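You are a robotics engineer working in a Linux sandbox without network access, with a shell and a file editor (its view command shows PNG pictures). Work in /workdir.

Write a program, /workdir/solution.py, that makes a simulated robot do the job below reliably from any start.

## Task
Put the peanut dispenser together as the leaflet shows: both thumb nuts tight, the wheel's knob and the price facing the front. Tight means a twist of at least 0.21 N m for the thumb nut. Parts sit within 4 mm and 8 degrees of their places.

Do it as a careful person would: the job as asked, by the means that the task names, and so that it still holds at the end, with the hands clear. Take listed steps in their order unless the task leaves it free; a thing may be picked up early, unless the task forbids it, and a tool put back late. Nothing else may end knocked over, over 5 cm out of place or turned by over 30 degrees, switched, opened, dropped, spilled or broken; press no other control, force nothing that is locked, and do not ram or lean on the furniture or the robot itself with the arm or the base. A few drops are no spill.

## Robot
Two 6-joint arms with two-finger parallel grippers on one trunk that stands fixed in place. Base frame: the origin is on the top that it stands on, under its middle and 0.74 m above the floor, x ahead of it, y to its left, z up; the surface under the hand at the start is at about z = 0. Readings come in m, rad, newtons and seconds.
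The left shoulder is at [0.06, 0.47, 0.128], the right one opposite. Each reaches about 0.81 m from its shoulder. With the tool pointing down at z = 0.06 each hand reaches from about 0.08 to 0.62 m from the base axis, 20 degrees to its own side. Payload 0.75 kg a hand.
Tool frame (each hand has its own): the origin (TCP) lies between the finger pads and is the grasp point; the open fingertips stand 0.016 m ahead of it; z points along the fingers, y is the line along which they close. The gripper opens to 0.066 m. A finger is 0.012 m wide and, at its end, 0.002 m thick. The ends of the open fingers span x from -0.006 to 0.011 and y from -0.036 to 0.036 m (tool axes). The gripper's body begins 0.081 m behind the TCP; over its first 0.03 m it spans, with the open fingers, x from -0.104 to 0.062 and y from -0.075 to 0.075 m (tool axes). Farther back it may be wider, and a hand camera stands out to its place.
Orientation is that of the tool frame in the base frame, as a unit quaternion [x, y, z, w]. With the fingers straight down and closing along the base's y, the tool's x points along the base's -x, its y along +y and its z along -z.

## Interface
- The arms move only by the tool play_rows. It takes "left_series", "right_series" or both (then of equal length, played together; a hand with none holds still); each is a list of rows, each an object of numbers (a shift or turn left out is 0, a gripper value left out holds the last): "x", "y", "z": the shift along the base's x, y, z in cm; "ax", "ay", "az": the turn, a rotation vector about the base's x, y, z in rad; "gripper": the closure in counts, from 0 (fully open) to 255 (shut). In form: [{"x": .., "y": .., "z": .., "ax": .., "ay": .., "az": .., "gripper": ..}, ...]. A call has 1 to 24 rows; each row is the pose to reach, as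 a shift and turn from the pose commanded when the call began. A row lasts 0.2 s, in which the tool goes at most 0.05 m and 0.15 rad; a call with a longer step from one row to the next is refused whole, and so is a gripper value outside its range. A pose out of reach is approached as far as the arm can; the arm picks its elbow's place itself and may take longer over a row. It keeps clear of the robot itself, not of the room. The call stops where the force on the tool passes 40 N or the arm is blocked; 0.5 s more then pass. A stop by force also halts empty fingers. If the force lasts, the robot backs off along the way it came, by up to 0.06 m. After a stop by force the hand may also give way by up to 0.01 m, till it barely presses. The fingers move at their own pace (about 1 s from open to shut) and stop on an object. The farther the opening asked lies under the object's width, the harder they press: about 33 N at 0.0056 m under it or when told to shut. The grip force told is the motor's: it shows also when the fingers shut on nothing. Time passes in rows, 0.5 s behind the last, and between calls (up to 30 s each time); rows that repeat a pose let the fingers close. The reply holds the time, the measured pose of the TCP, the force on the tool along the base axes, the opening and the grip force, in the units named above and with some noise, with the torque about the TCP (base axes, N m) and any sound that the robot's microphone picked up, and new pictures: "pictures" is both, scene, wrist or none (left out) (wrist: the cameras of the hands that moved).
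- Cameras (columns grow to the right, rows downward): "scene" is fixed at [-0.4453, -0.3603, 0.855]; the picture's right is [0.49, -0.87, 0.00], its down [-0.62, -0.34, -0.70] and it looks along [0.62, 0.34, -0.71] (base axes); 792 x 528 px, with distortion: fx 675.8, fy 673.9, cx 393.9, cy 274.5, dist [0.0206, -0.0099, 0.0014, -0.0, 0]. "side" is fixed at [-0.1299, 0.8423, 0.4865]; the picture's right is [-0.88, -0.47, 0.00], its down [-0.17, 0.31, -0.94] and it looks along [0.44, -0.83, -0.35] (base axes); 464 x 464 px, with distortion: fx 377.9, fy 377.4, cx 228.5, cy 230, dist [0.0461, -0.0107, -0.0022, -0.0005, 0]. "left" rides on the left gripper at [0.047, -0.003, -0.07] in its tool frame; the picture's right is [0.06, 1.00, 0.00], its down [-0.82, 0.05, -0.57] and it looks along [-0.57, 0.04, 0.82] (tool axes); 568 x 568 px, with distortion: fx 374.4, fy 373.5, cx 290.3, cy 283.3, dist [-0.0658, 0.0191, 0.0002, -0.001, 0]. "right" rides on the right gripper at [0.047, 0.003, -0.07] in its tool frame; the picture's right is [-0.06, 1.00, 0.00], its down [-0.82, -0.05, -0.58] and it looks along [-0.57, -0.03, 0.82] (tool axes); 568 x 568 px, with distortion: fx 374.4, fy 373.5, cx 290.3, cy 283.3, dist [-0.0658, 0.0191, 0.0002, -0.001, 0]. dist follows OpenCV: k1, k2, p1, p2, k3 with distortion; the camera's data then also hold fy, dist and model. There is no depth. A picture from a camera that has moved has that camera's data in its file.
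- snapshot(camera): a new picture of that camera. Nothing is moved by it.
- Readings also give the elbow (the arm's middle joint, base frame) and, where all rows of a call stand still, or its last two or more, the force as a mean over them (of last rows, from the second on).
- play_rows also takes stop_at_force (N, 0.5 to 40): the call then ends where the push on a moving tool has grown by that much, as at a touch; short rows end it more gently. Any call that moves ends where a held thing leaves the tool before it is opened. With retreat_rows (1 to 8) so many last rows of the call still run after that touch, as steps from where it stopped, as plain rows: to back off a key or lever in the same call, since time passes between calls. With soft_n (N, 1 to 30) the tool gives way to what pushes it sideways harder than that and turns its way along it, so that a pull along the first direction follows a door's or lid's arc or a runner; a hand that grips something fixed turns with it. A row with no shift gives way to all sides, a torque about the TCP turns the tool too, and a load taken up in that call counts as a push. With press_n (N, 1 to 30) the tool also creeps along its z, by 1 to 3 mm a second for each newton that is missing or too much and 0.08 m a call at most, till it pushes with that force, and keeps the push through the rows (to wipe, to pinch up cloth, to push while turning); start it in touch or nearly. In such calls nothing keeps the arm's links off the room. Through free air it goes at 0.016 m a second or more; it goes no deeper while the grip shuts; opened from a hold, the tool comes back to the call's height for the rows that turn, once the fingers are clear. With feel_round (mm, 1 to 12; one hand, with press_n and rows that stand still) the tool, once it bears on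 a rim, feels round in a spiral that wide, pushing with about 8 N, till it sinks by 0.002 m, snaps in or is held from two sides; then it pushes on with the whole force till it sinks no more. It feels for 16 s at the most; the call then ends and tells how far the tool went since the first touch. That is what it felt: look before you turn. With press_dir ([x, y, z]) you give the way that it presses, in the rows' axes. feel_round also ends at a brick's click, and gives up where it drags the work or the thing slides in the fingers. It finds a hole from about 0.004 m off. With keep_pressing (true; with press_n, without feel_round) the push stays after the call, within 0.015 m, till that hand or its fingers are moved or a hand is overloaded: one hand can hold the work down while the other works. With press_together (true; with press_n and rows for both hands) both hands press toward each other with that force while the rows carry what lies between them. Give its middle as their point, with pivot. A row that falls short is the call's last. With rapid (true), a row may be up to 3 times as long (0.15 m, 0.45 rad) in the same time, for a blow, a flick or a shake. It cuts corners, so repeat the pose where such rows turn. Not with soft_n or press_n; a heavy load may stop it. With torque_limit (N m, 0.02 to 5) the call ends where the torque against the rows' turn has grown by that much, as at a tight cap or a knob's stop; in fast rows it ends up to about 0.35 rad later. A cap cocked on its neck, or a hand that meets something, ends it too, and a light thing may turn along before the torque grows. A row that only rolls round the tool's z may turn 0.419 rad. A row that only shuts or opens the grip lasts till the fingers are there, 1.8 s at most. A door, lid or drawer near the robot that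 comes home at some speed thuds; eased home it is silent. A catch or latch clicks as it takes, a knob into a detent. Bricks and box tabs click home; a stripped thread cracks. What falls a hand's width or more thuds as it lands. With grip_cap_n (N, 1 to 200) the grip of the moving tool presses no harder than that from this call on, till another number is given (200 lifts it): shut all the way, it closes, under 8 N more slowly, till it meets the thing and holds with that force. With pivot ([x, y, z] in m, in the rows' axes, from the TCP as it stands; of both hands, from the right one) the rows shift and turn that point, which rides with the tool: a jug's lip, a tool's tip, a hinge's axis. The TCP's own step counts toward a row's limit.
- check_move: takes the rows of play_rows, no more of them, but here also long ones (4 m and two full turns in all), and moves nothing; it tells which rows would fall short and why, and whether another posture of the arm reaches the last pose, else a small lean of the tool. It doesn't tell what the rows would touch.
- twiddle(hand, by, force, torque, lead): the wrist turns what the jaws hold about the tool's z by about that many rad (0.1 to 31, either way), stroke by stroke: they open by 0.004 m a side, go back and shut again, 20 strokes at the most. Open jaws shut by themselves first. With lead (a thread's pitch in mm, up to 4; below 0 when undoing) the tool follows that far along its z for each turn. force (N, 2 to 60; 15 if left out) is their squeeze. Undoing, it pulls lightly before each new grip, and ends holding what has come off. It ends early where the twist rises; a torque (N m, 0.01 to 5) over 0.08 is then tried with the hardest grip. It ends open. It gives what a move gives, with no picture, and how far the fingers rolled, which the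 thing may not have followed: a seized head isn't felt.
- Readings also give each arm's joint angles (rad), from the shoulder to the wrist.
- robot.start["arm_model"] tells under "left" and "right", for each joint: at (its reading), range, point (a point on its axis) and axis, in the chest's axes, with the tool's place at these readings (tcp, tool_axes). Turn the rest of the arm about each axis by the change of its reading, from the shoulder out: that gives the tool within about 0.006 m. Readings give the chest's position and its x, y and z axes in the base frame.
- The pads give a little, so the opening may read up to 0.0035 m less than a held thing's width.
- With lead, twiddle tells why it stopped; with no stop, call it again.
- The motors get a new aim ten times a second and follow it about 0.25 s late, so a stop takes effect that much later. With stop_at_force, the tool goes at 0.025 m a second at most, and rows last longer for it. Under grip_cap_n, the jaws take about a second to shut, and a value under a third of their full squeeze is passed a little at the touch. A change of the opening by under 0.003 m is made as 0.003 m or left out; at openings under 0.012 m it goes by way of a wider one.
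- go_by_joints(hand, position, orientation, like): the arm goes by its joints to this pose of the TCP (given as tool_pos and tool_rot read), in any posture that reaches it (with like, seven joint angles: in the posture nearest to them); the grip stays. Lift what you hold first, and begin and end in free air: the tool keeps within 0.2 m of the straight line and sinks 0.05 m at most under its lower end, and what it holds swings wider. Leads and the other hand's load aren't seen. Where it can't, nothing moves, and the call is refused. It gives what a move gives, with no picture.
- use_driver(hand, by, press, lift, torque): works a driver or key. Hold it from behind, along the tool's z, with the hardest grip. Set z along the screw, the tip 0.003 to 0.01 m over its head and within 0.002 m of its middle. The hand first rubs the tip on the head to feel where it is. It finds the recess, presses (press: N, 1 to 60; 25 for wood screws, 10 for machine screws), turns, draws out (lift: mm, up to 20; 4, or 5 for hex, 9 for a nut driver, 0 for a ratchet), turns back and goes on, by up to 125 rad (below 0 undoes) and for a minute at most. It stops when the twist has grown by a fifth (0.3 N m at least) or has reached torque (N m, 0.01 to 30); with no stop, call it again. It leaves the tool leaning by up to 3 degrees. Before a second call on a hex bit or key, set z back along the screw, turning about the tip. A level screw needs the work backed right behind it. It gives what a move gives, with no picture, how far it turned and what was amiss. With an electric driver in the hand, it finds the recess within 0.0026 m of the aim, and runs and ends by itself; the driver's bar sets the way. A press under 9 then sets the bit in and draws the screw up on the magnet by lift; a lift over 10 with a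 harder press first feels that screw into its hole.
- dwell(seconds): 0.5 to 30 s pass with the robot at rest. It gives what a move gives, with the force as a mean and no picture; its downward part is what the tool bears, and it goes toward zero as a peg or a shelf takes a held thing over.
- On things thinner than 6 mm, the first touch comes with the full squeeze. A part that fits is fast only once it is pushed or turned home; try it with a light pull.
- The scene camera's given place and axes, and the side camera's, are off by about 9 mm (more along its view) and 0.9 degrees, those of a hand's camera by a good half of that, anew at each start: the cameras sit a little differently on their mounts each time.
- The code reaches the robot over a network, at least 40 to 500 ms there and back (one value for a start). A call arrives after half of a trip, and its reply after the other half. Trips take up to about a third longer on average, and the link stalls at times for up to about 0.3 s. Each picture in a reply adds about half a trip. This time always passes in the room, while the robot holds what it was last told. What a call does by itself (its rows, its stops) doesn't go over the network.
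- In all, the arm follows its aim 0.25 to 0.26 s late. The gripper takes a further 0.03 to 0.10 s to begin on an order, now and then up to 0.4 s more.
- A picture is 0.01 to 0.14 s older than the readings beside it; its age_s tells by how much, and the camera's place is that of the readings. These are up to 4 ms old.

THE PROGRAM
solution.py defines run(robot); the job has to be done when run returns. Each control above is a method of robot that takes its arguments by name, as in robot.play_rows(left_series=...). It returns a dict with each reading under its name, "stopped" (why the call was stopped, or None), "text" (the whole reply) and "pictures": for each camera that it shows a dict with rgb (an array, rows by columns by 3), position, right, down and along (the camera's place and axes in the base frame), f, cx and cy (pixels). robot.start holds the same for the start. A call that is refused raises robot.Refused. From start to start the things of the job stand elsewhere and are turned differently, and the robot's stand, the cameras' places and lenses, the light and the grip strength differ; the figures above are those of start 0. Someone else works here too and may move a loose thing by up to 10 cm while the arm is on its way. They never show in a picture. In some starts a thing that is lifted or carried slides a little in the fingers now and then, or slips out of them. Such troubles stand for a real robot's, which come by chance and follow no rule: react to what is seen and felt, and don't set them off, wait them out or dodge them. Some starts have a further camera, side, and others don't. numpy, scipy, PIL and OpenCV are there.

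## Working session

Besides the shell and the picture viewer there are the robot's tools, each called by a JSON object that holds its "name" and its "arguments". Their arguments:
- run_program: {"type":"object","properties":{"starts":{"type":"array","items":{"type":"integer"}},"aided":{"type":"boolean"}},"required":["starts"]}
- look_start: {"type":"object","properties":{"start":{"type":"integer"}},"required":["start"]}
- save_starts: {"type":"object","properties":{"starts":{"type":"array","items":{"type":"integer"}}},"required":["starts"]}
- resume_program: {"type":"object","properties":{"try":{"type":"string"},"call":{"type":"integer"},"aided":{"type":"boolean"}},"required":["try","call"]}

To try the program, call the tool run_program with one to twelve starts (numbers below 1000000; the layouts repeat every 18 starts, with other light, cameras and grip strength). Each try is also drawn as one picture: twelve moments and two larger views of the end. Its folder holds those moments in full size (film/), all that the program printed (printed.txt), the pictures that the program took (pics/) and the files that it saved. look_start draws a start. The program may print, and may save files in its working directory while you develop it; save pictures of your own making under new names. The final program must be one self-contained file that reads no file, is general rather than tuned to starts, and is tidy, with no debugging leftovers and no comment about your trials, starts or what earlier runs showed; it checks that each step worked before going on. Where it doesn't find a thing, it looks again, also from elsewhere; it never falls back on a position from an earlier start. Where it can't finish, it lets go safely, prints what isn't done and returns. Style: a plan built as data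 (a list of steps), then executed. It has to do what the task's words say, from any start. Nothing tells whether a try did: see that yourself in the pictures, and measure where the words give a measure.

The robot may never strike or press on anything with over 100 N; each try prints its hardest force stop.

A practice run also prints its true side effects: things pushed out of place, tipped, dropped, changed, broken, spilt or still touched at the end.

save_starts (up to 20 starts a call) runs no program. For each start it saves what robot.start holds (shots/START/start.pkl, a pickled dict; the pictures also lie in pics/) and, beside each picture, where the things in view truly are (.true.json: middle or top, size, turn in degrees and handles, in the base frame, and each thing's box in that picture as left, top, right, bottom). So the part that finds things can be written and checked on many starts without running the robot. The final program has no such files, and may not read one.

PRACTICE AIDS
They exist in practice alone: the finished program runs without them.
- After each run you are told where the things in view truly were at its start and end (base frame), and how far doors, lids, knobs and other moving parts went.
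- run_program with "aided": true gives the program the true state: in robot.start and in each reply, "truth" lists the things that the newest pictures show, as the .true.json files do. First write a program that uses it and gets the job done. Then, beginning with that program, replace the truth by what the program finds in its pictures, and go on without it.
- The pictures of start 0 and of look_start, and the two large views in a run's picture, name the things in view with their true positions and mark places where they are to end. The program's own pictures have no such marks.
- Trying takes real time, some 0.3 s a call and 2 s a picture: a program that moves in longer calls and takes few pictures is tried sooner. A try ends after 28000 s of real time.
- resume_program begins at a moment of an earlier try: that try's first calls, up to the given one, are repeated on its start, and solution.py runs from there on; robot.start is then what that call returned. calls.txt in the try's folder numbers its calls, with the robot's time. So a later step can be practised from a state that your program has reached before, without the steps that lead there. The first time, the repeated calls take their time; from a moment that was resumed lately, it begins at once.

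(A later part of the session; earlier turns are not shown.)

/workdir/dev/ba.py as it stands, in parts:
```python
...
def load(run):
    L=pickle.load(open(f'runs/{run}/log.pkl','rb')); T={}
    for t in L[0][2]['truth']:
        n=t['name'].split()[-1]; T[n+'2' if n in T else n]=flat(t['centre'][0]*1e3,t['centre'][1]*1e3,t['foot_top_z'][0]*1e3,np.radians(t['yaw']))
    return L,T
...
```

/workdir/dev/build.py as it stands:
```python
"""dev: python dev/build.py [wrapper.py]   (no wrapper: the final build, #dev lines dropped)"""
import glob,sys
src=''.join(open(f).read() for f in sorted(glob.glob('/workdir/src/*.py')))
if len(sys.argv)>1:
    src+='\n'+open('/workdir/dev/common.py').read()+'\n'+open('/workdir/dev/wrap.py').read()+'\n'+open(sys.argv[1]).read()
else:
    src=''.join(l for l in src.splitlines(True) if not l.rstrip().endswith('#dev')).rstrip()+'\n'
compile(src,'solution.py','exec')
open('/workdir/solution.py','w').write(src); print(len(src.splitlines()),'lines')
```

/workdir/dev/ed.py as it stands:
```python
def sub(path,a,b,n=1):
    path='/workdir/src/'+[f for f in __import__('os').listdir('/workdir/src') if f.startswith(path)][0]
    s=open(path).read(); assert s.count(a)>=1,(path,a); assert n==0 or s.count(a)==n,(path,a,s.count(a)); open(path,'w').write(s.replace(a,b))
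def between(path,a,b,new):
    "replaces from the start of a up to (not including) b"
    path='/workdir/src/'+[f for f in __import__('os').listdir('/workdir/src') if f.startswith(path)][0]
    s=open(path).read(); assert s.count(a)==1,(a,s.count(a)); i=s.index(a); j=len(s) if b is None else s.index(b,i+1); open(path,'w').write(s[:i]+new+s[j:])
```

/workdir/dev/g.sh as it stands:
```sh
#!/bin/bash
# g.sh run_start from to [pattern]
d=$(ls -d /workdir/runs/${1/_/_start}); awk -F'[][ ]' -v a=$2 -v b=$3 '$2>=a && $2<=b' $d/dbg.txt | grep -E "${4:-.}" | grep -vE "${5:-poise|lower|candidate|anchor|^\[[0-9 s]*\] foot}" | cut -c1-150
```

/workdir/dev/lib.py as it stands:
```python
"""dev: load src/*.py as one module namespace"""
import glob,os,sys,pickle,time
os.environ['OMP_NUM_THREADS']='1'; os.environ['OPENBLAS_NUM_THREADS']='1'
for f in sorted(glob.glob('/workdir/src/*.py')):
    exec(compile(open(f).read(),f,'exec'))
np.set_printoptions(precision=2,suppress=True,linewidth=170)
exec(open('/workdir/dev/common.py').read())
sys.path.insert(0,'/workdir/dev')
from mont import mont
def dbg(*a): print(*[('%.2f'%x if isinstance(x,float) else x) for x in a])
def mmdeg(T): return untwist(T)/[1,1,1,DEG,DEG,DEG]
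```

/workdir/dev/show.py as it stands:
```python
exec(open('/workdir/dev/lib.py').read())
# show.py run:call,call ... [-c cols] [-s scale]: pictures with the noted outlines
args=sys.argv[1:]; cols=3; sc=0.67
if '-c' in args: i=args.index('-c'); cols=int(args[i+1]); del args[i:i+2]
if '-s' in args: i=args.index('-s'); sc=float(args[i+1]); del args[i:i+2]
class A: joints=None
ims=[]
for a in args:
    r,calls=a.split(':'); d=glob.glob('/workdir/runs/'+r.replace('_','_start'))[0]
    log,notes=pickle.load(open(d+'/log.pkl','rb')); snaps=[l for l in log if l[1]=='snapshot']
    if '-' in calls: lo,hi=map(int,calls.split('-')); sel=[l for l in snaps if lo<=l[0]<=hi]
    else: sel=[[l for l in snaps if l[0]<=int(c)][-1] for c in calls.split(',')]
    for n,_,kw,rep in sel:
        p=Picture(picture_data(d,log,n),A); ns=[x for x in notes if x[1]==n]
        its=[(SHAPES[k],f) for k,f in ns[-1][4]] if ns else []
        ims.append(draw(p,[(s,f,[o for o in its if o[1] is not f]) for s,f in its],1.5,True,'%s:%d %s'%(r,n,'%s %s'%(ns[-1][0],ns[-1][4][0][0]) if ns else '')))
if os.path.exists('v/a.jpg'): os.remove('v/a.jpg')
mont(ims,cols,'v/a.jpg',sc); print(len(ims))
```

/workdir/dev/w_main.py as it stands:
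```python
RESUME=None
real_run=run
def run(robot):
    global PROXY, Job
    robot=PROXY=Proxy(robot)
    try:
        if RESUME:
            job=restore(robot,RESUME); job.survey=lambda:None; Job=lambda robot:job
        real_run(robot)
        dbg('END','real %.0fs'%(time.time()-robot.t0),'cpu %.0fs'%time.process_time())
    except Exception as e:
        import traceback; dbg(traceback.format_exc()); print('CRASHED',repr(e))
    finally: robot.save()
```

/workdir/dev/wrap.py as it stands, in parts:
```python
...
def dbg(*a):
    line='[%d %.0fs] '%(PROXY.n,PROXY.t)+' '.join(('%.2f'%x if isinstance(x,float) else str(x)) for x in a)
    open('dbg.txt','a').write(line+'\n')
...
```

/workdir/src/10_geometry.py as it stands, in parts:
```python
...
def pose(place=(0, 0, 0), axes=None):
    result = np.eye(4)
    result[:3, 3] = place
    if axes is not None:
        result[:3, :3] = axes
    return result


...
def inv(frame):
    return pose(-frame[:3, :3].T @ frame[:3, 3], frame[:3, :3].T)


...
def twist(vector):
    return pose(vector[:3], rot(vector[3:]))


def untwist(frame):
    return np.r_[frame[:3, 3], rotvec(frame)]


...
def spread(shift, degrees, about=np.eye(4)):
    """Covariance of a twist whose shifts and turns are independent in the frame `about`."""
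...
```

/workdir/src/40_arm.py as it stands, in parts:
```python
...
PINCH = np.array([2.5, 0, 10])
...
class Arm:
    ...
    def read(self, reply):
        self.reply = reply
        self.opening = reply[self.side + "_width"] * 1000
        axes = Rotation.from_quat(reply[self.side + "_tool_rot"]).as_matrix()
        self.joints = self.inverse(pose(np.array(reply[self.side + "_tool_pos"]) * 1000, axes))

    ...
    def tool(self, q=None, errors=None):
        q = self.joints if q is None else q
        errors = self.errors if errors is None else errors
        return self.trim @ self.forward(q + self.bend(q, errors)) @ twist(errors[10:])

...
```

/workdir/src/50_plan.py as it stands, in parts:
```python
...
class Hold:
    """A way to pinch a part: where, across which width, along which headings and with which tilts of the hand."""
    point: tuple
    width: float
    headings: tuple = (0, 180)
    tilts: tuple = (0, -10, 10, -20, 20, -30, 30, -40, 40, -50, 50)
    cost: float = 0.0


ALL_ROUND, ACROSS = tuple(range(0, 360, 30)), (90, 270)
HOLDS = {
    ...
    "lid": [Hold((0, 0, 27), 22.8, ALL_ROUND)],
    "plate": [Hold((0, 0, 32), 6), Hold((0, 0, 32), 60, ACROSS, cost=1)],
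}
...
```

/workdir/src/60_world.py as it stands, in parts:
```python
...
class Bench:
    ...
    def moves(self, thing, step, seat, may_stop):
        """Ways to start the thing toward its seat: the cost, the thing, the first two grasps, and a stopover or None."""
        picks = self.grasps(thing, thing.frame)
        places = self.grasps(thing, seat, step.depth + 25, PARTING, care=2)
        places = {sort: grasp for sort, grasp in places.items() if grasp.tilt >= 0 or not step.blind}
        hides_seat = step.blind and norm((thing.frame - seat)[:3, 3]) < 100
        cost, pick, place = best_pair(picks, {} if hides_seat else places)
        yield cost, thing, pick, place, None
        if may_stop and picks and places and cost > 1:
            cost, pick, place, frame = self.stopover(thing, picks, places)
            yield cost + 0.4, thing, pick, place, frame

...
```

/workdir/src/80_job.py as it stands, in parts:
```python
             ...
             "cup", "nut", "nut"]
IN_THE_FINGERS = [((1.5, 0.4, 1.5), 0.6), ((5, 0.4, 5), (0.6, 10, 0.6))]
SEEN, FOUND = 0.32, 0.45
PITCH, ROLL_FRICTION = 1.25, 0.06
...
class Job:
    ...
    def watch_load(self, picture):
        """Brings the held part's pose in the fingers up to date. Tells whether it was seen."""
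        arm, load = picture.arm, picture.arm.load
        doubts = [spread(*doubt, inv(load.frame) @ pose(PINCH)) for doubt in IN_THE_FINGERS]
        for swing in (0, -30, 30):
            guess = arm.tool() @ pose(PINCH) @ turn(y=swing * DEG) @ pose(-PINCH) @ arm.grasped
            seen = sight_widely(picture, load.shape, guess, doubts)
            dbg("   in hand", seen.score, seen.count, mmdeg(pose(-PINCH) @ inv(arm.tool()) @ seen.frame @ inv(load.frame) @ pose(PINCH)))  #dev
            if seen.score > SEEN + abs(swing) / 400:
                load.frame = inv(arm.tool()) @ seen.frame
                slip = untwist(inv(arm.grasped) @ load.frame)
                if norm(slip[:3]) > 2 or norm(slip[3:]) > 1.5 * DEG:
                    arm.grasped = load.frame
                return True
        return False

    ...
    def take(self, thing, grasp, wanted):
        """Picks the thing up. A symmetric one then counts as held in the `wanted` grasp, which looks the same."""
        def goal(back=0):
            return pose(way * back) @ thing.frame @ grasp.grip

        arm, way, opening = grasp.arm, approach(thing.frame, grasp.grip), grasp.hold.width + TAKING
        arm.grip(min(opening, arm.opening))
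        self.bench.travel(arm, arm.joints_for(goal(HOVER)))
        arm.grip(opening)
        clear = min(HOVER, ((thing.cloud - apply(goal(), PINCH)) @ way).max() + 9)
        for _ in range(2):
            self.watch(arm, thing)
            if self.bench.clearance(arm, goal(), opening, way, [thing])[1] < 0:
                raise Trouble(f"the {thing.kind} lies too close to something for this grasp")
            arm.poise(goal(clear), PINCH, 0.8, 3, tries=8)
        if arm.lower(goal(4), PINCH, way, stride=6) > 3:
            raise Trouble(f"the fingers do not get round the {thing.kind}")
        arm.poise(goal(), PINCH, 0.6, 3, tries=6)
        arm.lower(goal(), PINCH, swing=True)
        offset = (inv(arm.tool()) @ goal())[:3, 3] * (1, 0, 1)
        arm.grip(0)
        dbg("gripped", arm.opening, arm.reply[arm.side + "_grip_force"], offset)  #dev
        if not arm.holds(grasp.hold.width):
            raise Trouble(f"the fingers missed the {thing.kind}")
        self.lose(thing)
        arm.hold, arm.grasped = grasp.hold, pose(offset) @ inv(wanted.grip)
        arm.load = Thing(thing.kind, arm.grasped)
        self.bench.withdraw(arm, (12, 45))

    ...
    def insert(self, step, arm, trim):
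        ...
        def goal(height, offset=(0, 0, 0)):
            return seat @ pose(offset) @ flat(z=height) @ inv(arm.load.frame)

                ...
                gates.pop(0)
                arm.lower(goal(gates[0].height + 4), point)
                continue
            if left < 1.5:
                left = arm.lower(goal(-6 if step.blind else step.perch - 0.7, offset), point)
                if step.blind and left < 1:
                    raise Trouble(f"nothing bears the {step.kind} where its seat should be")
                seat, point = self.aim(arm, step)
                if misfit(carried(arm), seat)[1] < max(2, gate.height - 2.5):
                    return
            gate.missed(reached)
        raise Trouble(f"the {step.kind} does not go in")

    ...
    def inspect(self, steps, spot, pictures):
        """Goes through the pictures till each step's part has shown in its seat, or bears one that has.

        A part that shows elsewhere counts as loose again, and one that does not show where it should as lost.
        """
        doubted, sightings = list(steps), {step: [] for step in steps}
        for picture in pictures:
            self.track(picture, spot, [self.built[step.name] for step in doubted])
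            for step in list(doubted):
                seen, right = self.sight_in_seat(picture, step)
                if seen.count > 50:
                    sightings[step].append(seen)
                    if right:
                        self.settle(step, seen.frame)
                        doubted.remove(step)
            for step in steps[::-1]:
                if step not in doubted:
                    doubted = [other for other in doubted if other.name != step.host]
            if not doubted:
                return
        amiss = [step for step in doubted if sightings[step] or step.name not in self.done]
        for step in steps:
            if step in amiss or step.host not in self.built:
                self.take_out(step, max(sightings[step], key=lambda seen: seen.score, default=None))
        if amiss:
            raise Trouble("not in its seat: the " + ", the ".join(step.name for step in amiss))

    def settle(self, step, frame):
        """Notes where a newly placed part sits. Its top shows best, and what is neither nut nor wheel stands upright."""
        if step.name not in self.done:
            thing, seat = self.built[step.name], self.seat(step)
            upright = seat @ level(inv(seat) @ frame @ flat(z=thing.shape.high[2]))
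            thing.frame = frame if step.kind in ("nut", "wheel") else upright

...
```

```bash
cd /workdir && cat > /tmp/e1.py <<'EOF'
exec(open('dev/ed.py').read())
sub('50','''    """A way to pinch a part: where, across which width, along which headings and with which tilts of the hand."""
''','''    """A way to pinch a part: where, across which width, along which headings and with which tilts of the hand.

    A part that the camera then sees `edge_on` does not show whether it has swivelled between the fingers.
    """
''')
sub('50','''    cost: float = 0.0

''','''    cost: float = 0.0
    edge_on: bool = False

''')
sub('50','Hold((0, 0, 32), 6), ','Hold((0, 0, 32), 6, edge_on=True), ')
sub('80','''IN_THE_FINGERS = [((1.5, 0.4, 1.5), 0.6), ((5, 0.4, 5), (0.6, 10, 0.6))]
''','')
sub('80','''        doubts = [spread(*doubt, inv(load.frame) @ pose(PINCH)) for doubt in IN_THE_FINGERS]
        for swing in (0, -30, 30):
''','''        pinch, swivel = inv(load.frame) @ pose(PINCH), 0.3 if arm.hold.edge_on else 10
        doubts = [spread((1.5, 0.4, 1.5), min(0.6, swivel), pinch), spread((5, 0.4, 5), (0.6, swivel, 0.6), pinch)]
        for swing in (0, -3 * swivel, 3 * swivel):
''')
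sub('80','''        offset = (inv(arm.tool()) @ goal())[:3, 3] * (1, 0, 1)
''','''        offset = untwist(inv(arm.tool()) @ goal()) * (1, 0, 1, 0, 1, 0)
''')
sub('80','pose(offset) @ inv(wanted.grip)','twist(offset) @ inv(wanted.grip)')
sub('80','''< max(2, gate.height - 2.5):''','''< step.perch + 2.8:''')
sub('80','''        """Goes through the pictures till each step's part has shown in its seat, or bears one that has.

        A part that shows elsewhere counts as loose again, and one that does not show where it should as lost.
        """
        doubted, sightings = list(steps), {step: [] for step in steps}
''','''        """Goes through the pictures till each step's part has mostly shown in its seat, or bears one that has.

        A part that shows elsewhere counts as loose again, and one that does not show where it should as lost.
        """
        doubted, votes, sightings = list(steps), Counter(), {step: [] for step in steps}
''')
sub('80','''                if seen.count > 50:
                    sightings[step].append(seen)
                    if right:
                        self.settle(step, seen.frame)
                        doubted.remove(step)
''','''                if seen.count > 50 and seen.score > SEEN:
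                    votes[step] += 1 if right else -1
                if seen.count > 50 and not right:
                    sightings[step].append(seen)
                if votes[step] > 0:
                    self.settle(step, seen.frame)
                    doubted.remove(step)
''')
sub('60','''            yield cost + 0.4, thing, pick, place, frame''','''            yield cost + (1.5 if thing.kind == "plate" else 0.4), thing, pick, place, frame''')
EOF
python /tmp/e1.py && python dev/build.py dev/w_main.py && cp -r src backup/src_021 && cat > dev/sumry.py <<'EOF'
"""sumry.py 021: troubles and nut twists per start"""
import glob,sys,re
for f in sorted(glob.glob('/workdir/runs/%s_*/dbg.txt'%sys.argv[1]),key=lambda f:int(f.split('start')[1].split('/')[0])):
    L=open(f).read().splitlines(); ck=[l for l in L if 'CHECKPOINT' in l]
    print(f.split('/')[-2],L[-1][:50],'| twists',[l.split()[4] for l in L if 'STROKE' in l and l.split()[4]!='0.00'],'| attempts',sum('ATTEMPT' in l for l in L))
    for l in L:
        if 'TROUBLE' in l: print('     ',l[:140])
EOF
```

```text
2069 lines
```

{"name": "run_program", "arguments": {"starts": [37,38,39,40,41,42,43,44,45,46,47,48]}}

```text
start 37: the program ran to its end; ended at 1716 s after 949 calls; force stops 0; side effects: none; picture: runs/021_start37/film.png
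truly, at the start (base frame, m): catch dish middle [0.179, 0.127, 0.009], turned -137.0 degrees; measuring cup middle [0.219, -0.208, 0.02], turned 114.0 degrees; dispenser bridge middle [0.379, 0.223, 0.022], turned -112.0 degrees; price plate middle [0.443, 0.196, 0.03], turned -112.0 degrees; dispenser spout middle [0.141, -0.214, 0.021], turned -86.0 degrees; wheel housing middle [0.269, -0.385, 0.025], turned 130.0 degrees; paddle wheel middle [0.312, -0.212, 0.017], turned 157.0 degrees; clear hopper middle [0.468, -0.127, 0.054], turned 90.0 degrees; hopper lid middle [0.42, -0.344, 0.017], turned -142.0 degrees; thumb nut middle [0.184, 0.022, 0.008], turned -22.0 degrees; thumb nut middle [0.2, -0.074, 0.008], turned 35.0 degrees; dispenser foot middle [0.33, -0.03, 0.054], turned -90.0 degrees; peanut case middle [0.605, -0.36, 0.065], turned -95.0 degrees; drying board middle [0.4, 0.214, 0.009], turned -112.0 degrees
truly, at the end (base frame, m): catch dish middle [0.34, -0.029, 0.023], turned 91.0 degrees; measuring cup middle [0.34, -0.029, 0.038], turned 1.0 degrees; dispenser bridge middle [0.34, -0.029, 0.092], turned -89.0 degrees; price plate middle [0.275, 0.032, 0.038], turned -90.0 degrees; dispenser spout middle [0.34, -0.028, 0.091], turned -179.0 degrees; wheel housing middle [0.34, -0.028, 0.129], turned -89.0 degrees; paddle wheel middle [0.333, -0.028, 0.138], turned -89.0 degrees; clear hopper middle [0.341, -0.028, 0.2], turned 91.0 degrees; hopper lid middle [0.341, -0.027, 0.263], turned -89.0 degrees; thumb nut middle [0.339, 0.041, 0.103], turned -1.0 degrees; thumb nut middle [0.34, -0.099, 0.103], turned -69.0 degrees; drying board middle [0.398, 0.215, 0.009], turned -112.0 degrees; peanut case middle [0.605, -0.36, 0.065], turned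 -95.0 degrees
The dispenser is put together.

start 38: the program ran to its end; ended at 1545 s after 911 calls; force stops 0; side effects: none; picture: runs/021_start38/film.png
truly, at the start (base frame, m): catch dish middle [0.373, 0.137, 0.009], turned 62.0 degrees; measuring cup middle [0.176, -0.228, 0.02], turned -8.0 degrees; dispenser bridge middle [0.207, 0.197, 0.022], turned -86.0 degrees; price plate middle [0.277, 0.202, 0.03], turned -86.0 degrees; dispenser spout middle [0.495, -0.169, 0.021], turned -108.0 degrees; wheel housing middle [0.159, -0.349, 0.025], turned -160.0 degrees; paddle wheel middle [0.267, -0.267, 0.017], turned -104.0 degrees; clear hopper middle [0.34, -0.401, 0.054], turned 112.0 degrees; hopper lid middle [0.213, -0.526, 0.017], turned -106.0 degrees; thumb nut middle [0.098, -0.009, 0.008], turned -58.0 degrees; thumb nut middle [0.178, -0.093, 0.008], turned 2.0 degrees; peanut case middle [0.555, -0.41, 0.065], turned -95.0 degrees; drying board middle [0.229, 0.198, 0.009], turned -86.0 degrees; dispenser leaflet middle [0.595, 0.152, 0.133], turned -87.0 degrees; dispenser foot middle [0.28, -0.08, 0.054], turned -90.0 degrees
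truly, at the end (base frame, m): catch dish middle [0.29, -0.08, 0.023], turned 90.0 degrees; measuring cup middle [0.291, -0.078, 0.038], turned -62.0 degrees; dispenser bridge middle [0.289, -0.079, 0.092], turned 90.0 degrees; price plate middle [0.226, -0.018, 0.038], turned -90.0 degrees; dispenser spout middle [0.29, -0.079, 0.091], turned -91.0 degrees; wheel housing middle [0.29, -0.078, 0.129], turned 89.0 degrees; paddle wheel middle [0.283, -0.078, 0.138], turned -91.0 degrees; clear hopper middle [0.291, -0.078, 0.2], turned -91.0 degrees; hopper lid middle [0.291, -0.078, 0.263], turned 89.0 degrees; thumb nut middle [0.29, -0.15, 0.103], turned 172.0 degrees; thumb nut middle [0.29, -0.01, 0.103], turned 82.0 degrees; peanut case middle [0.555, -0.41, 0.065], turned -95.0 degrees; drying board middle [0.228, 0.198, 0.009], turned -86.0 degrees
While trying to lay the wheel in the notches, knob to the front: the wheel is not where it was.
The dispenser is put together.

start 39: the program ran to its end; ended at 1548 s after 816 calls; force stops 0; side effects: none; picture: runs/021_start39/film.png
truly, at the start (base frame, m): catch dish middle [0.088, 0.106, 0.009], turned -54.0 degrees; measuring cup middle [0.021, -0.231, 0.02], turned -41.0 degrees; dispenser bridge middle [0.27, 0.176, 0.022], turned -83.0 degrees; price plate middle [0.339, 0.185, 0.03], turned -83.0 degrees; dispenser spout middle [0.368, -0.265, 0.021], turned -107.0 degrees; wheel housing middle [0.48, -0.188, 0.025], turned -117.0 degrees; paddle wheel middle [0.266, -0.253, 0.017], turned 43.0 degrees; clear hopper middle [0.393, -0.417, 0.054], turned -89.0 degrees; hopper lid middle [0.228, -0.388, 0.017], turned -59.0 degrees; thumb nut middle [0.111, -0.007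, 0.008], turned -45.0 degrees; thumb nut middle [0.113, -0.144, 0.008], turned 13.0 degrees; peanut case middle [0.555, -0.41, 0.065], turned -95.0 degrees; dispenser leaflet middle [0.528, 0.246, 0.133], turned -77.0 degrees; drying board middle [0.292, 0.179, 0.009], turned -83.0 degrees
truly, at the end (base frame, m): catch dish middle [0.291, -0.079, 0.023], turned -90.0 degrees; measuring cup middle [0.291, -0.078, 0.038], turned -103.0 degrees; dispenser bridge middle [0.291, -0.08, 0.092], turned -90.0 degrees; price plate middle [0.226, -0.018, 0.038], turned -90.0 degrees; dispenser spout middle [0.291, -0.079, 0.091], turned 90.0 degrees; wheel housing middle [0.292, -0.079, 0.129], turned -90.0 degrees; paddle wheel middle [0.284, -0.078, 0.138], turned -90.0 degrees; clear hopper middle [0.292, -0.078, 0.2], turned 90.0 degrees; hopper lid middle [0.293, -0.078, 0.263], turned 90.0 degrees; thumb nut middle [0.29, -0.15, 0.103], turned -168.0 degrees; thumb nut middle [0.29, -0.01, 0.103], turned -161.0 degrees; peanut case middle [0.555, -0.41, 0.065], turned -95.0 degrees; dispenser leaflet middle [0.528, 0.246, 0.133], turned -77.0 degrees; drying board middle [0.288, 0.179, 0.009], turned -83.0 degrees
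The dispenser is put together.

start 40: the program ran to its end; ended at 1842 s after 922 calls; force stops 0; side effects: none; picture: runs/021_start40/film.png
truly, at the start (base frame, m): catch dish middle [0.117, 0.173, 0.009], turned -37.0 degrees; measuring cup middle [0.157, 0.001, 0.02], turned -110.0 degrees; dispenser bridge middle [0.294, 0.191, 0.022], turned -75.0 degrees; price plate middle [0.362, 0.209, 0.03], turned -75.0 degrees; dispenser spout middle [0.172, -0.245, 0.021], turned 111.0 degrees; wheel housing middle [-0.009, -0.332, 0.025], turned 3.0 degrees; paddle wheel middle [0.314, -0.23, 0.017], turned -75.0 degrees; clear hopper middle [0.361, -0.405, 0.054], turned 71.0 degrees; hopper lid middle [0.224, -0.48, 0.017], turned -84.0 degrees; thumb nut middle [0.147, -0.083, 0.008], turned 9.0 degrees; thumb nut middle [0.142, -0.161, 0.008], turned -4.0 degrees; peanut case middle [0.555, -0.41, 0.065], turned -95.0 degrees; drying board middle [0.316, 0.197, 0.009], turned -75.0 degrees; dispenser leaflet middle [0.557, 0.131, 0.133], turned -96.0 degrees
truly, at the end (base frame, m): catch dish middle [0.291, -0.079, 0.023], turned -90.0 degrees; measuring cup middle [0.291, -0.079, 0.038], turned -44.0 degrees; dispenser bridge middle [0.291, -0.08, 0.092], turned 90.0 degrees; price plate middle [0.226, -0.018, 0.038], turned -90.0 degrees; dispenser spout middle [0.291, -0.08, 0.091], turned 0.0 degrees; wheel housing middle [0.291, -0.08, 0.129], turned 91.0 degrees; paddle wheel middle [0.284, -0.08, 0.138], turned -90.0 degrees; clear hopper middle [0.292, -0.079, 0.2], turned -89.0 degrees; hopper lid middle [0.292, -0.079, 0.263], turned 90.0 degrees; thumb nut middle [0.29, -0.01, 0.103], turned -164.0 degrees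; thumb nut middle [0.29, -0.15, 0.103], turned 152.0 degrees; peanut case middle [0.555, -0.41, 0.065], turned -95.0 degrees; drying board middle [0.314, 0.196, 0.009], turned -75.0 degrees
The dispenser is put together.

start 41: the program ran to its end; ended at 1861 s after 1126 calls; force stops 0; side effects: none; picture: runs/021_start41/film.png
truly, at the start (base frame, m): catch dish middle [0.264, 0.258, 0.009], turned 171.0 degrees; measuring cup middle [0.261, 0.13, 0.02], turned 178.0 degrees; dispenser bridge middle [0.385, 0.203, 0.022], turned -84.0 degrees; price plate middle [0.454, 0.211, 0.03], turned -84.0 degrees; dispenser spout middle [0.136, -0.289, 0.021], turned 27.0 degrees; wheel housing middle [0.455, -0.318, 0.025], turned -148.0 degrees; paddle wheel middle [0.265, -0.224, 0.017], turned 51.0 degrees; clear hopper middle [0.345, -0.412, 0.054], turned -94.0 degrees; hopper lid middle [0.495, -0.152, 0.017], turned -45.0 degrees; thumb nut middle [0.213, -0.003, 0.008], turned -2.0 degrees; thumb nut middle [0.154, -0.093, 0.008], turned 176.0 degrees; drying board middle [0.407, 0.205, 0.009], turned -84.0 degrees; dispenser foot middle [0.33, -0.03, 0.054], turned -90.0 degrees; dispenser leaflet middle [0.605, 0.148, 0.133], turned -91.0 degrees; peanut case middle [0.605, -0.36, 0.065], turned -95.0 degrees
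truly, at the end (base frame, m): catch dish middle [0.339, -0.029, 0.023], turned 91.0 degrees; measuring cup middle [0.339, -0.028, 0.038], turned -1.0 degrees; dispenser bridge middle [0.34, -0.03, 0.092], turned -90.0 degrees; price plate middle [0.275, 0.031, 0.038], turned -89.0 degrees; dispenser spout middle [0.34, -0.03, 0.091], turned -90.0 degrees; wheel housing middle [0.341, -0.029, 0.129], turned -90.0 degrees; paddle wheel middle [0.333, -0.029, 0.138], turned -90.0 degrees; clear hopper middle [0.341, -0.029, 0.2], turned 90.0 degrees; hopper lid middle [0.342, -0.028, 0.263], turned -90.0 degrees; thumb nut middle [0.338, 0.041, 0.103], turned -75.0 degrees; thumb nut middle [0.34, -0.099, 0.103], turned 62.0 degrees; peanut case middle [0.605, -0.36, 0.065], turned -95.0 degrees; drying board middle [0.406, 0.205, 0.009], turned -83.0 degrees
The dispenser is put together.

start 42: the program ran to its end; ended at 1658 s after 996 calls; force stops 0; side effects: none; picture: runs/021_start42/film.png
truly, at the start (base frame, m): catch dish middle [0.143, 0.197, 0.009], turned 43.0 degrees; measuring cup middle [0.148, 0.033, 0.02], turned 162.0 degrees; dispenser bridge middle [0.306, 0.178, 0.022], turned -87.0 degrees; price plate middle [0.376, 0.181, 0.03], turned -87.0 degrees; dispenser spout middle [0.411, -0.054, 0.021], turned -108.0 degrees; wheel housing middle [0.466, -0.212, 0.025], turned -41.0 degrees; paddle wheel middle [0.216, -0.263, 0.017], turned -177.0 degrees; clear hopper middle [0.369, -0.366, 0.054], turned -93.0 degrees; hopper lid middle [0.233, -0.441, 0.017], turned 131.0 degrees; thumb nut middle [0.164, -0.074, 0.008], turned 34.0 degrees; thumb nut middle [0.106, -0.09, 0.008], turned -132.0 degrees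; dispenser foot middle [0.28, -0.08, 0.054], turned -90.0 degrees; drying board middle [0.328, 0.179, 0.009], turned -87.0 degrees; peanut case middle [0.555, -0.41, 0.065], turned -95.0 degrees; dispenser leaflet middle [0.585, 0.137, 0.133], turned -85.0 degrees
truly, at the end (base frame, m): catch dish middle [0.291, -0.079, 0.023], turned 90.0 degrees; measuring cup middle [0.291, -0.077, 0.038], turned -139.0 degrees; dispenser bridge middle [0.29, -0.08, 0.092], turned -90.0 degrees; price plate middle [0.226, -0.018, 0.038], turned -90.0 degrees; dispenser spout middle [0.291, -0.08, 0.091], turned -90.0 degrees; wheel housing middle [0.291, -0.08, 0.129], turned 90.0 degrees; paddle wheel middle [0.283, -0.08, 0.138], turned -89.0 degrees; clear hopper middle [0.291, -0.079, 0.2], turned 90.0 degrees; hopper lid middle [0.291, -0.079, 0.263], turned -89.0 degrees; thumb nut middle [0.29, -0.01, 0.103], turned 82.0 degrees; thumb nut middle [0.29, -0.15, 0.103], turned 110.0 degrees; peanut case middle [0.555, -0.41, 0.065], turned -95.0 degrees; drying board middle [0.327, 0.179, 0.009], turned -87.0 degrees
The dispenser is put together.

start 43: the program ran to its end; ended at 1397 s after 867 calls; force stops 0; side effects: none; picture: runs/021_start43/film.png
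truly, at the start (base frame, m): catch dish middle [0.133, 0.092, 0.009], turned -10.0 degrees; measuring cup middle [0.224, -0.201, 0.02], turned -163.0 degrees; dispenser bridge middle [0.33, 0.195, 0.022], turned -93.0 degrees; price plate middle [0.4, 0.192, 0.03], turned -93.0 degrees; dispenser spout middle [0.198, -0.28, 0.021], turned 98.0 degrees; wheel housing middle [0.472, -0.418, 0.025], turned -84.0 degrees; paddle wheel middle [0.382, -0.188, 0.017], turned -75.0 degrees; clear hopper middle [0.491, -0.159, 0.054], turned -106.0 degrees; hopper lid middle [0.37, -0.328, 0.017], turned 70.0 degrees; thumb nut middle [0.18, 0.004, 0.008], turned -20.0 degrees; thumb nut middle [0.201, -0.092, 0.008], turned -107.0 degrees; dispenser foot middle [0.33, -0.03, 0.054], turned -90.0 degrees; drying board middle [0.352, 0.194, 0.009], turned -93.0 degrees; dispenser leaflet middle [0.571, 0.193, 0.133], turned -85.0 degrees; peanut case middle [0.605, -0.36, 0.065], turned -95.0 degrees
truly, at the end (base frame, m): catch dish middle [0.339, -0.027, 0.023], turned -89.0 degrees; measuring cup middle [0.341, -0.027, 0.038], turned 23.0 degrees; dispenser bridge middle [0.339, -0.027, 0.092], turned -88.0 degrees; price plate middle [0.273, 0.032, 0.038], turned -88.0 degrees; dispenser spout middle [0.339, -0.026, 0.091], turned 2.0 degrees; wheel housing middle [0.34, -0.026, 0.129], turned -88.0 degrees; paddle wheel middle [0.333, -0.026, 0.138], turned -87.0 degrees; clear hopper middle [0.34, -0.025, 0.2], turned -88.0 degrees; hopper lid middle [0.34, -0.025, 0.263], turned -88.0 degrees; thumb nut middle [0.337, 0.043, 0.103], turned -16.0 degrees; thumb nut middle [0.341, -0.097, 0.103], turned 148.0 degrees; drying board middle [0.35, 0.194, 0.009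], turned -92.0 degrees; peanut case middle [0.605, -0.36, 0.065], turned -95.0 degrees
The dispenser is put together.

start 44: the program ran to its end; ended at 1405 s after 809 calls; force stops 0; side effects: none; picture: runs/021_start44/film.png
truly, at the start (base frame, m): catch dish middle [0.117, 0.192, 0.009], turned 79.0 degrees; measuring cup middle [0.358, 0.137, 0.02], turned 169.0 degrees; dispenser bridge middle [0.218, 0.198, 0.022], turned -90.0 degrees; price plate middle [0.288, 0.198, 0.03], turned -90.0 degrees; dispenser spout middle [0.42, -0.029, 0.021], turned 127.0 degrees; wheel housing middle [0.141, -0.224, 0.025], turned 49.0 degrees; paddle wheel middle [0.283, -0.18, 0.017], turned -85.0 degrees; clear hopper middle [0.394, -0.258, 0.054], turned -98.0 degrees; hopper lid middle [0.271, -0.412, 0.017], turned -158.0 degrees; thumb nut middle [0.109, 0.001, 0.008], turned -108.0 degrees; thumb nut middle [0.166, -0.122, 0.008], turned -165.0 degrees; dispenser foot middle [0.28, -0.03, 0.054], turned -90.0 degrees; drying board middle [0.241, 0.198, 0.009], turned -90.0 degrees; dispenser leaflet middle [0.579, 0.24, 0.133], turned -91.0 degrees; peanut case middle [0.555, -0.36, 0.065], turned -95.0 degrees
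truly, at the end (base frame, m): catch dish middle [0.291, -0.031, 0.023], turned 90.0 degrees; measuring cup middle [0.291, -0.032, 0.038], turned -132.0 degrees; dispenser bridge middle [0.291, -0.031, 0.092], turned -90.0 degrees; price plate middle [0.226, 0.032, 0.038], turned -90.0 degrees; dispenser spout middle [0.291, -0.03, 0.091], turned -180.0 degrees; wheel housing middle [0.292, -0.03, 0.129], turned 90.0 degrees; paddle wheel middle [0.284, -0.029, 0.138], turned -90.0 degrees; clear hopper middle [0.292, -0.029, 0.2], turned -90.0 degrees; hopper lid middle [0.293, -0.029, 0.263], turned 90.0 degrees; thumb nut middle [0.29, 0.04, 0.103], turned -69.0 degrees; thumb nut middle [0.29, -0.1, 0.103], turned 43.0 degrees; peanut case middle [0.555, -0.36, 0.065], turned -95.0 degrees; drying board middle [0.239, 0.198, 0.009], turned -90.0 degrees; dispenser leaflet middle [0.579, 0.24, 0.133], turned -91.0 degrees
The dispenser is put together.

start 45: the program ran to its end; ended at 1645 s after 879 calls; force stops 0; side effects: none; picture: runs/021_start45/film.png
truly, at the start (base frame, m): catch dish middle [0.125, 0.131, 0.009], turned 166.0 degrees; measuring cup middle [0.235, 0.13, 0.02], turned 118.0 degrees; dispenser bridge middle [0.411, 0.249, 0.022], turned -88.0 degrees; price plate middle [0.481, 0.251, 0.03], turned -88.0 degrees; dispenser spout middle [0.205, -0.26, 0.021], turned -170.0 degrees; wheel housing middle [0.476, -0.019, 0.025], turned -18.0 degrees; paddle wheel middle [0.334, -0.205, 0.017], turned -100.0 degrees; clear hopper middle [0.457, -0.307, 0.054], turned -110.0 degrees; hopper lid middle [0.21, -0.38, 0.017], turned -152.0 degrees; thumb nut middle [0.318, 0.142, 0.008], turned -159.0 degrees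; thumb nut middle [0.19, 0.011, 0.008], turned 17.0 degrees; dispenser foot middle [0.33, -0.03, 0.054], turned -90.0 degrees; drying board middle [0.433, 0.25, 0.009], turned -88.0 degrees; peanut case middle [0.605, -0.36, 0.065], turned -95.0 degrees; dispenser leaflet middle [0.663, 0.257, 0.133], turned -87.0 degrees
truly, at the end (base frame, m): catch dish middle [0.339, -0.03, 0.023], turned 90.0 degrees; measuring cup middle [0.341, -0.028, 0.038], turned 149.0 degrees; dispenser bridge middle [0.34, -0.03, 0.092], turned -90.0 degrees; price plate middle [0.276, 0.032, 0.038], turned -90.0 degrees; dispenser spout middle [0.34, -0.029, 0.091], turned 90.0 degrees; wheel housing middle [0.341, -0.029, 0.129], turned -90.0 degrees; paddle wheel middle [0.333, -0.029, 0.138], turned -89.0 degrees; clear hopper middle [0.341, -0.029, 0.2], turned -90.0 degrees; hopper lid middle [0.342, -0.028, 0.263], turned 90.0 degrees; thumb nut middle [0.34, 0.04, 0.103], turned -114.0 degrees; thumb nut middle [0.34, -0.1, 0.103], turned 62.0 degrees; drying board middle [0.432, 0.25, 0.009], turned -88.0 degrees; peanut case middle [0.605, -0.36, 0.065], turned -95.0 degrees
While trying to set the dish between the foot's brackets: the dish is not where it was.
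The dispenser is put together.

start 46: the program ran to its end; ended at 1765 s after 923 calls; force stops 0; side effects: none; picture: runs/021_start46/film.png
truly, at the start (base frame, m): catch dish middle [0.149, 0.176, 0.009], turned 69.0 degrees; measuring cup middle [0.489, -0.054, 0.02], turned -59.0 degrees; dispenser bridge middle [0.32, 0.195, 0.022], turned -90.0 degrees; price plate middle [0.39, 0.195, 0.03], turned -90.0 degrees; dispenser spout middle [0.488, -0.144, 0.021], turned 135.0 degrees; wheel housing middle [0.193, -0.318, 0.025], turned 135.0 degrees; paddle wheel middle [0.218, -0.187, 0.017], turned -128.0 degrees; clear hopper middle [0.41, -0.33, 0.054], turned 96.0 degrees; hopper lid middle [0.308, -0.348, 0.017], turned -88.0 degrees; thumb nut middle [0.193, -0.008, 0.008], turned 19.0 degrees; thumb nut middle [0.208, -0.083, 0.008], turned 67.0 degrees; drying board middle [0.343, 0.195, 0.009], turned -90.0 degrees; dispenser foot middle [0.33, -0.03, 0.054], turned -90.0 degrees; dispenser leaflet middle [0.539, 0.226, 0.133], turned -93.0 degrees; peanut case middle [0.605, -0.36, 0.065], turned -95.0 degrees
truly, at the end (base frame, m): catch dish middle [0.34, -0.029, 0.023], turned -90.0 degrees; measuring cup middle [0.34, -0.03, 0.038], turned -30.0 degrees; dispenser bridge middle [0.339, -0.03, 0.092], turned -90.0 degrees; price plate middle [0.276, 0.032, 0.038], turned -90.0 degrees; dispenser spout middle [0.34, -0.03, 0.091], turned -180.0 degrees; wheel housing middle [0.34, -0.029, 0.129], turned -90.0 degrees; paddle wheel middle [0.333, -0.029, 0.138], turned -90.0 degrees; clear hopper middle [0.341, -0.029, 0.2], turned -90.0 degrees; hopper lid middle [0.341, -0.028, 0.263], turned 90.0 degrees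; thumb nut middle [0.34, 0.04, 0.103], turned -2.0 degrees; thumb nut middle [0.34, -0.1, 0.103], turned -33.0 degrees; drying board middle [0.342, 0.195, 0.009], turned -90.0 degrees; dispenser leaflet middle [0.539, 0.226, 0.133], turned -93.0 degrees; peanut case middle [0.605, -0.36, 0.065], turned -95.0 degrees
The dispenser is put together.

start 47: the program ran to its end; ended at 1589 s after 903 calls; force stops 0; side effects: none; picture: runs/021_start47/film.png
truly, at the start (base frame, m): catch dish middle [0.181, 0.202, 0.009], turned -45.0 degrees; measuring cup middle [0.455, 0.133, 0.02], turned -84.0 degrees; dispenser bridge middle [0.324, 0.168, 0.022], turned -90.0 degrees; price plate middle [0.394, 0.168, 0.03], turned -90.0 degrees; dispenser spout middle [0.544, -0.247, 0.021], turned -95.0 degrees; wheel housing middle [0.202, -0.27, 0.025], turned 159.0 degrees; paddle wheel middle [0.372, -0.234, 0.017], turned -88.0 degrees; clear hopper middle [0.439, -0.489, 0.054], turned -59.0 degrees; hopper lid middle [0.304, -0.447, 0.017], turned -104.0 degrees; thumb nut middle [0.142, -0.063, 0.008], turned 70.0 degrees; thumb nut middle [0.168, -0.115, 0.008], turned -177.0 degrees; dispenser foot middle [0.33, -0.08, 0.054], turned -90.0 degrees; drying board middle [0.347, 0.168, 0.009], turned -90.0 degrees; dispenser leaflet middle [0.617, 0.175, 0.133], turned -90.0 degrees; peanut case middle [0.605, -0.41, 0.065], turned -95.0 degrees
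truly, at the end (base frame, m): catch dish middle [0.341, -0.079, 0.023], turned -90.0 degrees; measuring cup middle [0.343, -0.077, 0.038], turned 93.0 degrees; dispenser bridge middle [0.34, -0.079, 0.092], turned -90.0 degrees; price plate middle [0.276, -0.019, 0.038], turned -90.0 degrees; dispenser spout middle [0.34, -0.079, 0.091], turned 90.0 degrees; wheel housing middle [0.34, -0.079, 0.129], turned -89.0 degrees; paddle wheel middle [0.333, -0.078, 0.138], turned -89.0 degrees; clear hopper middle [0.34, -0.078, 0.2], turned 91.0 degrees; hopper lid middle [0.341, -0.078, 0.263], turned 91.0 degrees; thumb nut middle [0.34, -0.15, 0.103], turned -31.0 degrees; thumb nut middle [0.34, -0.01, 0.103], turned -8.0 degrees; peanut case middle [0.605, -0.41, 0.065], turned -95.0 degrees; drying board middle [0.346, 0.168, 0.009], turned -90.0 degrees
While trying to set the dish between the foot's brackets: the dish is not where it was.
The dispenser is put together.

start 48: the program ran to its end; ended at 3765 s after 1822 calls; force stops 0; side effects: none; picture: runs/021_start48/film.png
truly, at the start (base frame, m): catch dish middle [0.119, 0.094, 0.009], turned -100.0 degrees; measuring cup middle [0.195, 0.056, 0.02], turned -2.0 degrees; dispenser bridge middle [0.229, 0.201, 0.022], turned -84.0 degrees; price plate middle [0.298, 0.209, 0.03], turned -84.0 degrees; dispenser spout middle [0.401, -0.156, 0.021], turned -84.0 degrees; wheel housing middle [0.026, -0.294, 0.025], turned -28.0 degrees; paddle wheel middle [0.282, -0.271, 0.017], turned -92.0 degrees; clear hopper middle [0.406, -0.243, 0.054], turned 168.0 degrees; hopper lid middle [0.165, -0.261, 0.017], turned 109.0 degrees; thumb nut middle [0.129, -0.058, 0.008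], turned 36.0 degrees; thumb nut middle [0.157, -0.144, 0.008], turned -160.0 degrees; dispenser foot middle [0.28, -0.08, 0.054], turned -90.0 degrees; peanut case middle [0.555, -0.41, 0.065], turned -95.0 degrees; drying board middle [0.251, 0.204, 0.009], turned -84.0 degrees; dispenser leaflet middle [0.551, 0.19, 0.133], turned -76.0 degrees
truly, at the end (base frame, m): catch dish middle [0.293, -0.077, 0.023], turned -89.0 degrees; measuring cup middle [0.293, -0.076, 0.038], turned 93.0 degrees; dispenser bridge middle [0.294, -0.078, 0.092], turned 91.0 degrees; price plate middle [0.298, 0.209, 0.03], turned -84.0 degrees; dispenser spout middle [0.401, -0.156, 0.021], turned -84.0 degrees; wheel housing middle [0.026, -0.294, 0.025], turned -28.0 degrees; paddle wheel middle [0.282, -0.271, 0.017], turned -92.0 degrees; clear hopper middle [0.406, -0.243, 0.054], turned 168.0 degrees; hopper lid middle [0.165, -0.261, 0.017], turned 109.0 degrees; thumb nut middle [0.39, -0.097, 0.008], turned -67.0 degrees; thumb nut middle [0.291, -0.007, 0.103], turned 5.0 degrees; peanut case middle [0.555, -0.41, 0.065], turned -95.0 degrees; drying board middle [0.251, 0.204, 0.009], turned -84.0 degrees
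While trying to tighten the right thumb nut: the right arm stopped: stopped in row 4 (right hand): the held thing left the tool; the commanded pose is now the measured one.
While trying to tighten the right thumb nut: the nut does not get tight.
While trying to tighten the right thumb nut: the nut does not get tight.
While trying to tighten the right thumb nut: the nut does not get tight.
While trying to tighten the right thumb nut: the nut does not show on its stud.
While trying to tighten the right thumb nut: not in its seat: the right nut.
Giving up: not in its seat: the right nut.
Not done: tighten the right thumb nut.
Not done: hang the spout in the bridge.
Not done: set the housing in the spout.
Not done: lay the wheel in the notches, knob to the front.
Not done: set the hopper in the housing.
Not done: put the lid on the hopper.
Not done: stand the price plate in its slot, price to the front.
```

```bash
cd /workdir && python dev/sumry.py 021; grep -E "CHECKPOINT" runs/021_start48/dbg.txt; dev/g.sh 021_48 330 640 "ATTEMPT|STROKE|FETCH|placed|TROUBLE|stroke|twists|  at |in hand|gripped" | cut -c1-130 | head -90
```

```text
021_start37 [949 1716s] END real 2070s cpu 80s | twists ['0.32', '0.31'] | attempts 21
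021_start38 [911 1545s] END real 1834s cpu 82s | twists ['0.34', '0.35'] | attempts 18
      [624 1109s] TROUBLE the wheel is not where it was
021_start39 [816 1548s] END real 1840s cpu 75s | twists ['0.38', '0.43'] | attempts 18
021_start40 [922 1842s] END real 2145s cpu 73s | twists ['0.35', '0.39'] | attempts 21
021_start41 [1126 1861s] END real 2398s cpu 93s | twists ['0.34', '0.47'] | attempts 31
021_start42 [996 1658s] END real 1953s cpu 73s | twists ['0.34', '0.39'] | attempts 19
021_start43 [867 1397s] END real 1722s cpu 75s | twists ['0.28', '0.34'] | attempts 22
021_start44 [809 1405s] END real 1718s cpu 70s | twists ['0.38', '0.36'] | attempts 16
021_start45 [879 1645s] END real 1943s cpu 75s | twists ['0.38', '0.40'] | attempts 17
      [86 191s] TROUBLE the dish is not where it was
021_start46 [923 1765s] END real 2095s cpu 82s | twists ['0.39', '0.34'] | attempts 19
021_start47 [903 1589s] END real 1939s cpu 108s | twists ['0.30', '0.31'] | attempts 19
      [97 212s] TROUBLE the dish is not where it was
021_start48 [1822 3765s] END real 5443s cpu 79s | twists ['0.35', '0.02'] | attempts 7
      [418 772s] TROUBLE the right arm stopped: stopped in row 4 (right hand): the held thing left the tool; the commanded pose is now the measure
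      [841 1651s] TROUBLE the nut does not get tight
      [1210 2431s] TROUBLE the nut does not get tight
      [1563 3205s] TROUBLE the nut does not get tight
      [1797 3687s] TROUBLE the nut does not show on its stud
      [1820 3758s] TROUBLE not in its seat: the right nut
[64 151s] CHECKPOINT 0 dish call 64 real 204s cpu 23s
[143 284s] CHECKPOINT 1 cup call 143 real 355s cpu 30s
[190 363s] CHECKPOINT 2 bridge call 190 real 442s cpu 32s
[241 438s] CHECKPOINT 3 left nut call 241 real 530s cpu 35s
[402 750s] CHECKPOINT 4 right nut call 402 real 880s cpu 40s
[425 789s] CHECKPOINT 5 right nut call 425 real 914s cpu 42s
[851 1673s] CHECKPOINT 6 right nut call 851 real 2281s cpu 52s
[1220 2454s] CHECKPOINT 7 right nut call 1220 real 3549s cpu 61s
[1573 3227s] CHECKPOINT 8 right nut call 1573 real 4807s cpu 70s
[334 611s] STROKE 5.31 0.00 27.00 2.47 [-0.18  1.66 10.55] q2 1.05
[340 625s] stroke nut 0.71 [-0.45 -0.09  4.17]
[349 643s] STROKE 4.17 0.00 27.00 2.47 [-0.3   1.48  6.13] q2 1.05
[355 657s] stroke nut 0.65 [-0.37  0.04  3.38]
[361 672s] STROKE 3.38 0.00 27.00 2.47 [-0.21  1.27  8.89] q2 1.06
[367 686s] stroke nut 0.71 [-0.4  -0.18  1.93]
[379 708s] STROKE 1.93 0.00 27.00 2.47 [ 0.03 -0.52  7.86] q2 1.06
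[385 721s] stroke nut 0.67 [-0.5  -0.04  0.94]
[396 742s]    twists [0.   0.17 0.25 0.31 0.34 0.37]
[396 742s] STROKE 0.94 0.35 27.50 2.33 [-0.39  1.99  7.33] q2 1.05
[402 750s] FETCH right nut nut right tilt 0 [0.29] None
[415 768s] gripped 27.00 29.60 [-0.25  0.   -0.53  0.    0.    0.  ]
[418 772s] TROUBLE the right arm stopped: stopped in row 4 (right hand): the held thing left the tool; the commanded pose is now t
[425 789s] placed dish 0.90 500 1.25 0.34 [-1.17  0.53  0.16  0.16  0.12 -0.09]
[425 789s] placed cup 0.73 138 0.78 -0.36 [-0.45  0.42 -0.69 -0.8   0.33  0.12]
[425 789s] placed bridge 0.80 649 1.15 0.37 [ 0.41  1.05  0.05 -0.26  0.17 -0.18]
[425 789s] placed nut 0.85 110 1.31 0.12 [ 0.42  1.18  0.04 -0.33  0.07  0.02]
[433 812s] FETCH right nut nut right tilt 0 [0.29] None
[447 835s] gripped 29.00 29.60 [-0.34  0.    0.46 -0.    0.   -0.  ]
[456 859s]    in hand 0.60 74 [-0.33 -0.01  0.09  0.03 -0.03  0.05]
[456 859s]    at [ 2.02 -1.4  39.48  0.36  0.47 -0.19]
[458 861s]    in hand 0.55 74 [ 0.01  0.01  0.    0.02 -0.19  0.02]
[458 861s]    at [ 0.3   0.09 17.4   0.37  0.31 -0.12]
[461 865s] ATTEMPT right nut [0. 0.] [-0.41  0.43  8.61] 0.11 q2 1.70
[464 867s]    in hand 0.57 74 [-0.03  0.04  0.11 -0.03  0.2  -0.04]
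[464 867s]    at [ 0.25  0.02  6.38 -0.5  -0.62 -0.02]
[471 876s] placed nut 0.88 49 0.46 -4.61 [-0.47 -0.07 -4.64  0.09  0.09 -0.04]
[475 887s] placed nut 0.84 58 0.90 -5.84 [ 0.6   0.58 -5.98 -0.55 -0.03 -1.21]
[481 905s] stroke nut 0.83 [-0.54  0.13 -5.12]
[483 907s] stroke nut 0.77 [-0.45  0.21 -5.01]
[487 921s] STROKE -5.01 0.00 27.00 2.47 [-0.12  1.82 11.38] q2 1.73
[493 935s] stroke nut 0.76 [-0.79 -0.39 -4.9 ]
[505 959s] STROKE -4.90 0.00 27.00 2.47 [ 0.95  2.57 11.06] q2 1.73
[511 973s] stroke nut 0.78 [-0.02  0.63 -4.93]
[523 998s] STROKE -4.93 0.00 27.00 2.47 [-0.4   2.32 11.1 ] q2 1.73
[529 1012s] stroke nut 0.76 [-0.2  -0.07 -4.65]
[541 1040s] STROKE -4.65 0.00 27.00 2.47 [-0.48  2.65 10.91] q2 1.72
[547 1054s] stroke nut 0.76 [-0.73  0.34 -4.64]
[569 1083s]    twists [ 0.   -0.04 -0.01  0.01  0.02 -0.06  0.   -0.05 -0.05 -0.04 -0.04]
[569 1083s] STROKE -4.64 0.02 27.00 -1.30 [ 2.11 -1.22 13.74] q2 1.72
[574 1090s] stroke nut 0.77 [ 0.21  0.17 -4.67]
[584 1111s] STROKE -4.67 0.00 27.00 2.46 [ 0.07  1.23 11.5 ] q2 1.69
[590 1124s] stroke nut 0.78 [-0.09  0.36 -4.63]
[602 1148s] STROKE -4.63 0.00 27.00 2.45 [ 0.01  2.01 11.25] q2 1.69
[608 1161s] stroke nut 0.82 [-0.28  0.17 -4.98]
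[620 1186s] STROKE -4.98 0.00 27.00 2.45 [ 0.48  2.71 11.67] q2 1.70
[626 1200s] stroke nut 0.75 [-0.28  0.38 -4.67]
[638 1224s] STROKE -4.67 0.00 27.00 2.45 [ 0.11  2.52 11.56] q2 1.69
```

```bash
cd /workdir && dev/g.sh 021_48 402 447 . "poise|anchor|sweep|lower" | cut -c1-130 | head -50; python dev/show.py 021_48:407,425,427,456,471,475 -c 3 -s 0.75
```

```text
[402 750s] CHECKPOINT 4 right nut call 402 real 880s cpu 40s
[402 750s] FETCH right nut nut right tilt 0 [0.29] None
[403 752s]    route 391.03 40.00 40.00 32.24
[406 756s] take nut 0.77 [ 0.52  0.35 -0.99 -0.11 -0.3   1.41]
[408 758s] take nut 0.70 [ 0.64 -0.14 -0.29 -0.17 -0.59  1.25]
[415 768s] gripped 27.00 29.60 [-0.25  0.   -0.53  0.    0.    0.  ]
[417 770s]    route 307.19 40.00 26.77 26.77
[418 772s] TROUBLE the right arm stopped: stopped in row 4 (right hand): the held thing left the tool; the commanded pose is now t
[420 776s]    route 2656.74 6.00 40.00 6.00
[423 784s]    route 743.98 40.00 40.00 40.00
[425 789s]    track 0.77 557 [ 0.23 -0.61 -0.24 -0.27 -0.12 -0.1 ]
[425 789s] placed dish 0.90 500 1.25 0.34 [-1.17  0.53  0.16  0.16  0.12 -0.09]
[425 789s] placed cup 0.73 138 0.78 -0.36 [-0.45  0.42 -0.69 -0.8   0.33  0.12]
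[425 789s] placed bridge 0.80 649 1.15 0.37 [ 0.41  1.05  0.05 -0.26  0.17 -0.18]
[425 789s] placed nut 0.85 110 1.31 0.12 [ 0.42  1.18  0.04 -0.33  0.07  0.02]
[425 789s] CHECKPOINT 5 right nut call 425 real 914s cpu 42s
[425 789s]    route 746.59 40.00 40.00 40.00
[426 794s]    route 765.62 40.00 40.00 40.00
[428 799s]    route 123.92 40.00 40.00 40.00
[430 804s]    route 233.93 40.00 40.00 40.00
[433 812s]    candidate nut 0.80 [176. -36.] [0.91, 0.83, 0.84]
[433 812s] found nut 0.84 [175.96 -37.35   0.     0.55   0.  ]
[433 812s] FETCH right nut nut right tilt 0 [0.29] None
[434 814s]    route 307.24 40.00 40.00 40.00
[437 823s] take nut 0.58 [ 0.64  0.79 -5.3   0.04  0.41 -1.76]
[439 825s] take nut 0.61 [ 0.03 -0.03 -0.38 -0.1   0.18 -0.57]
[447 835s] gripped 29.00 29.60 [-0.34  0.    0.46 -0.    0.   -0.  ]
6
```

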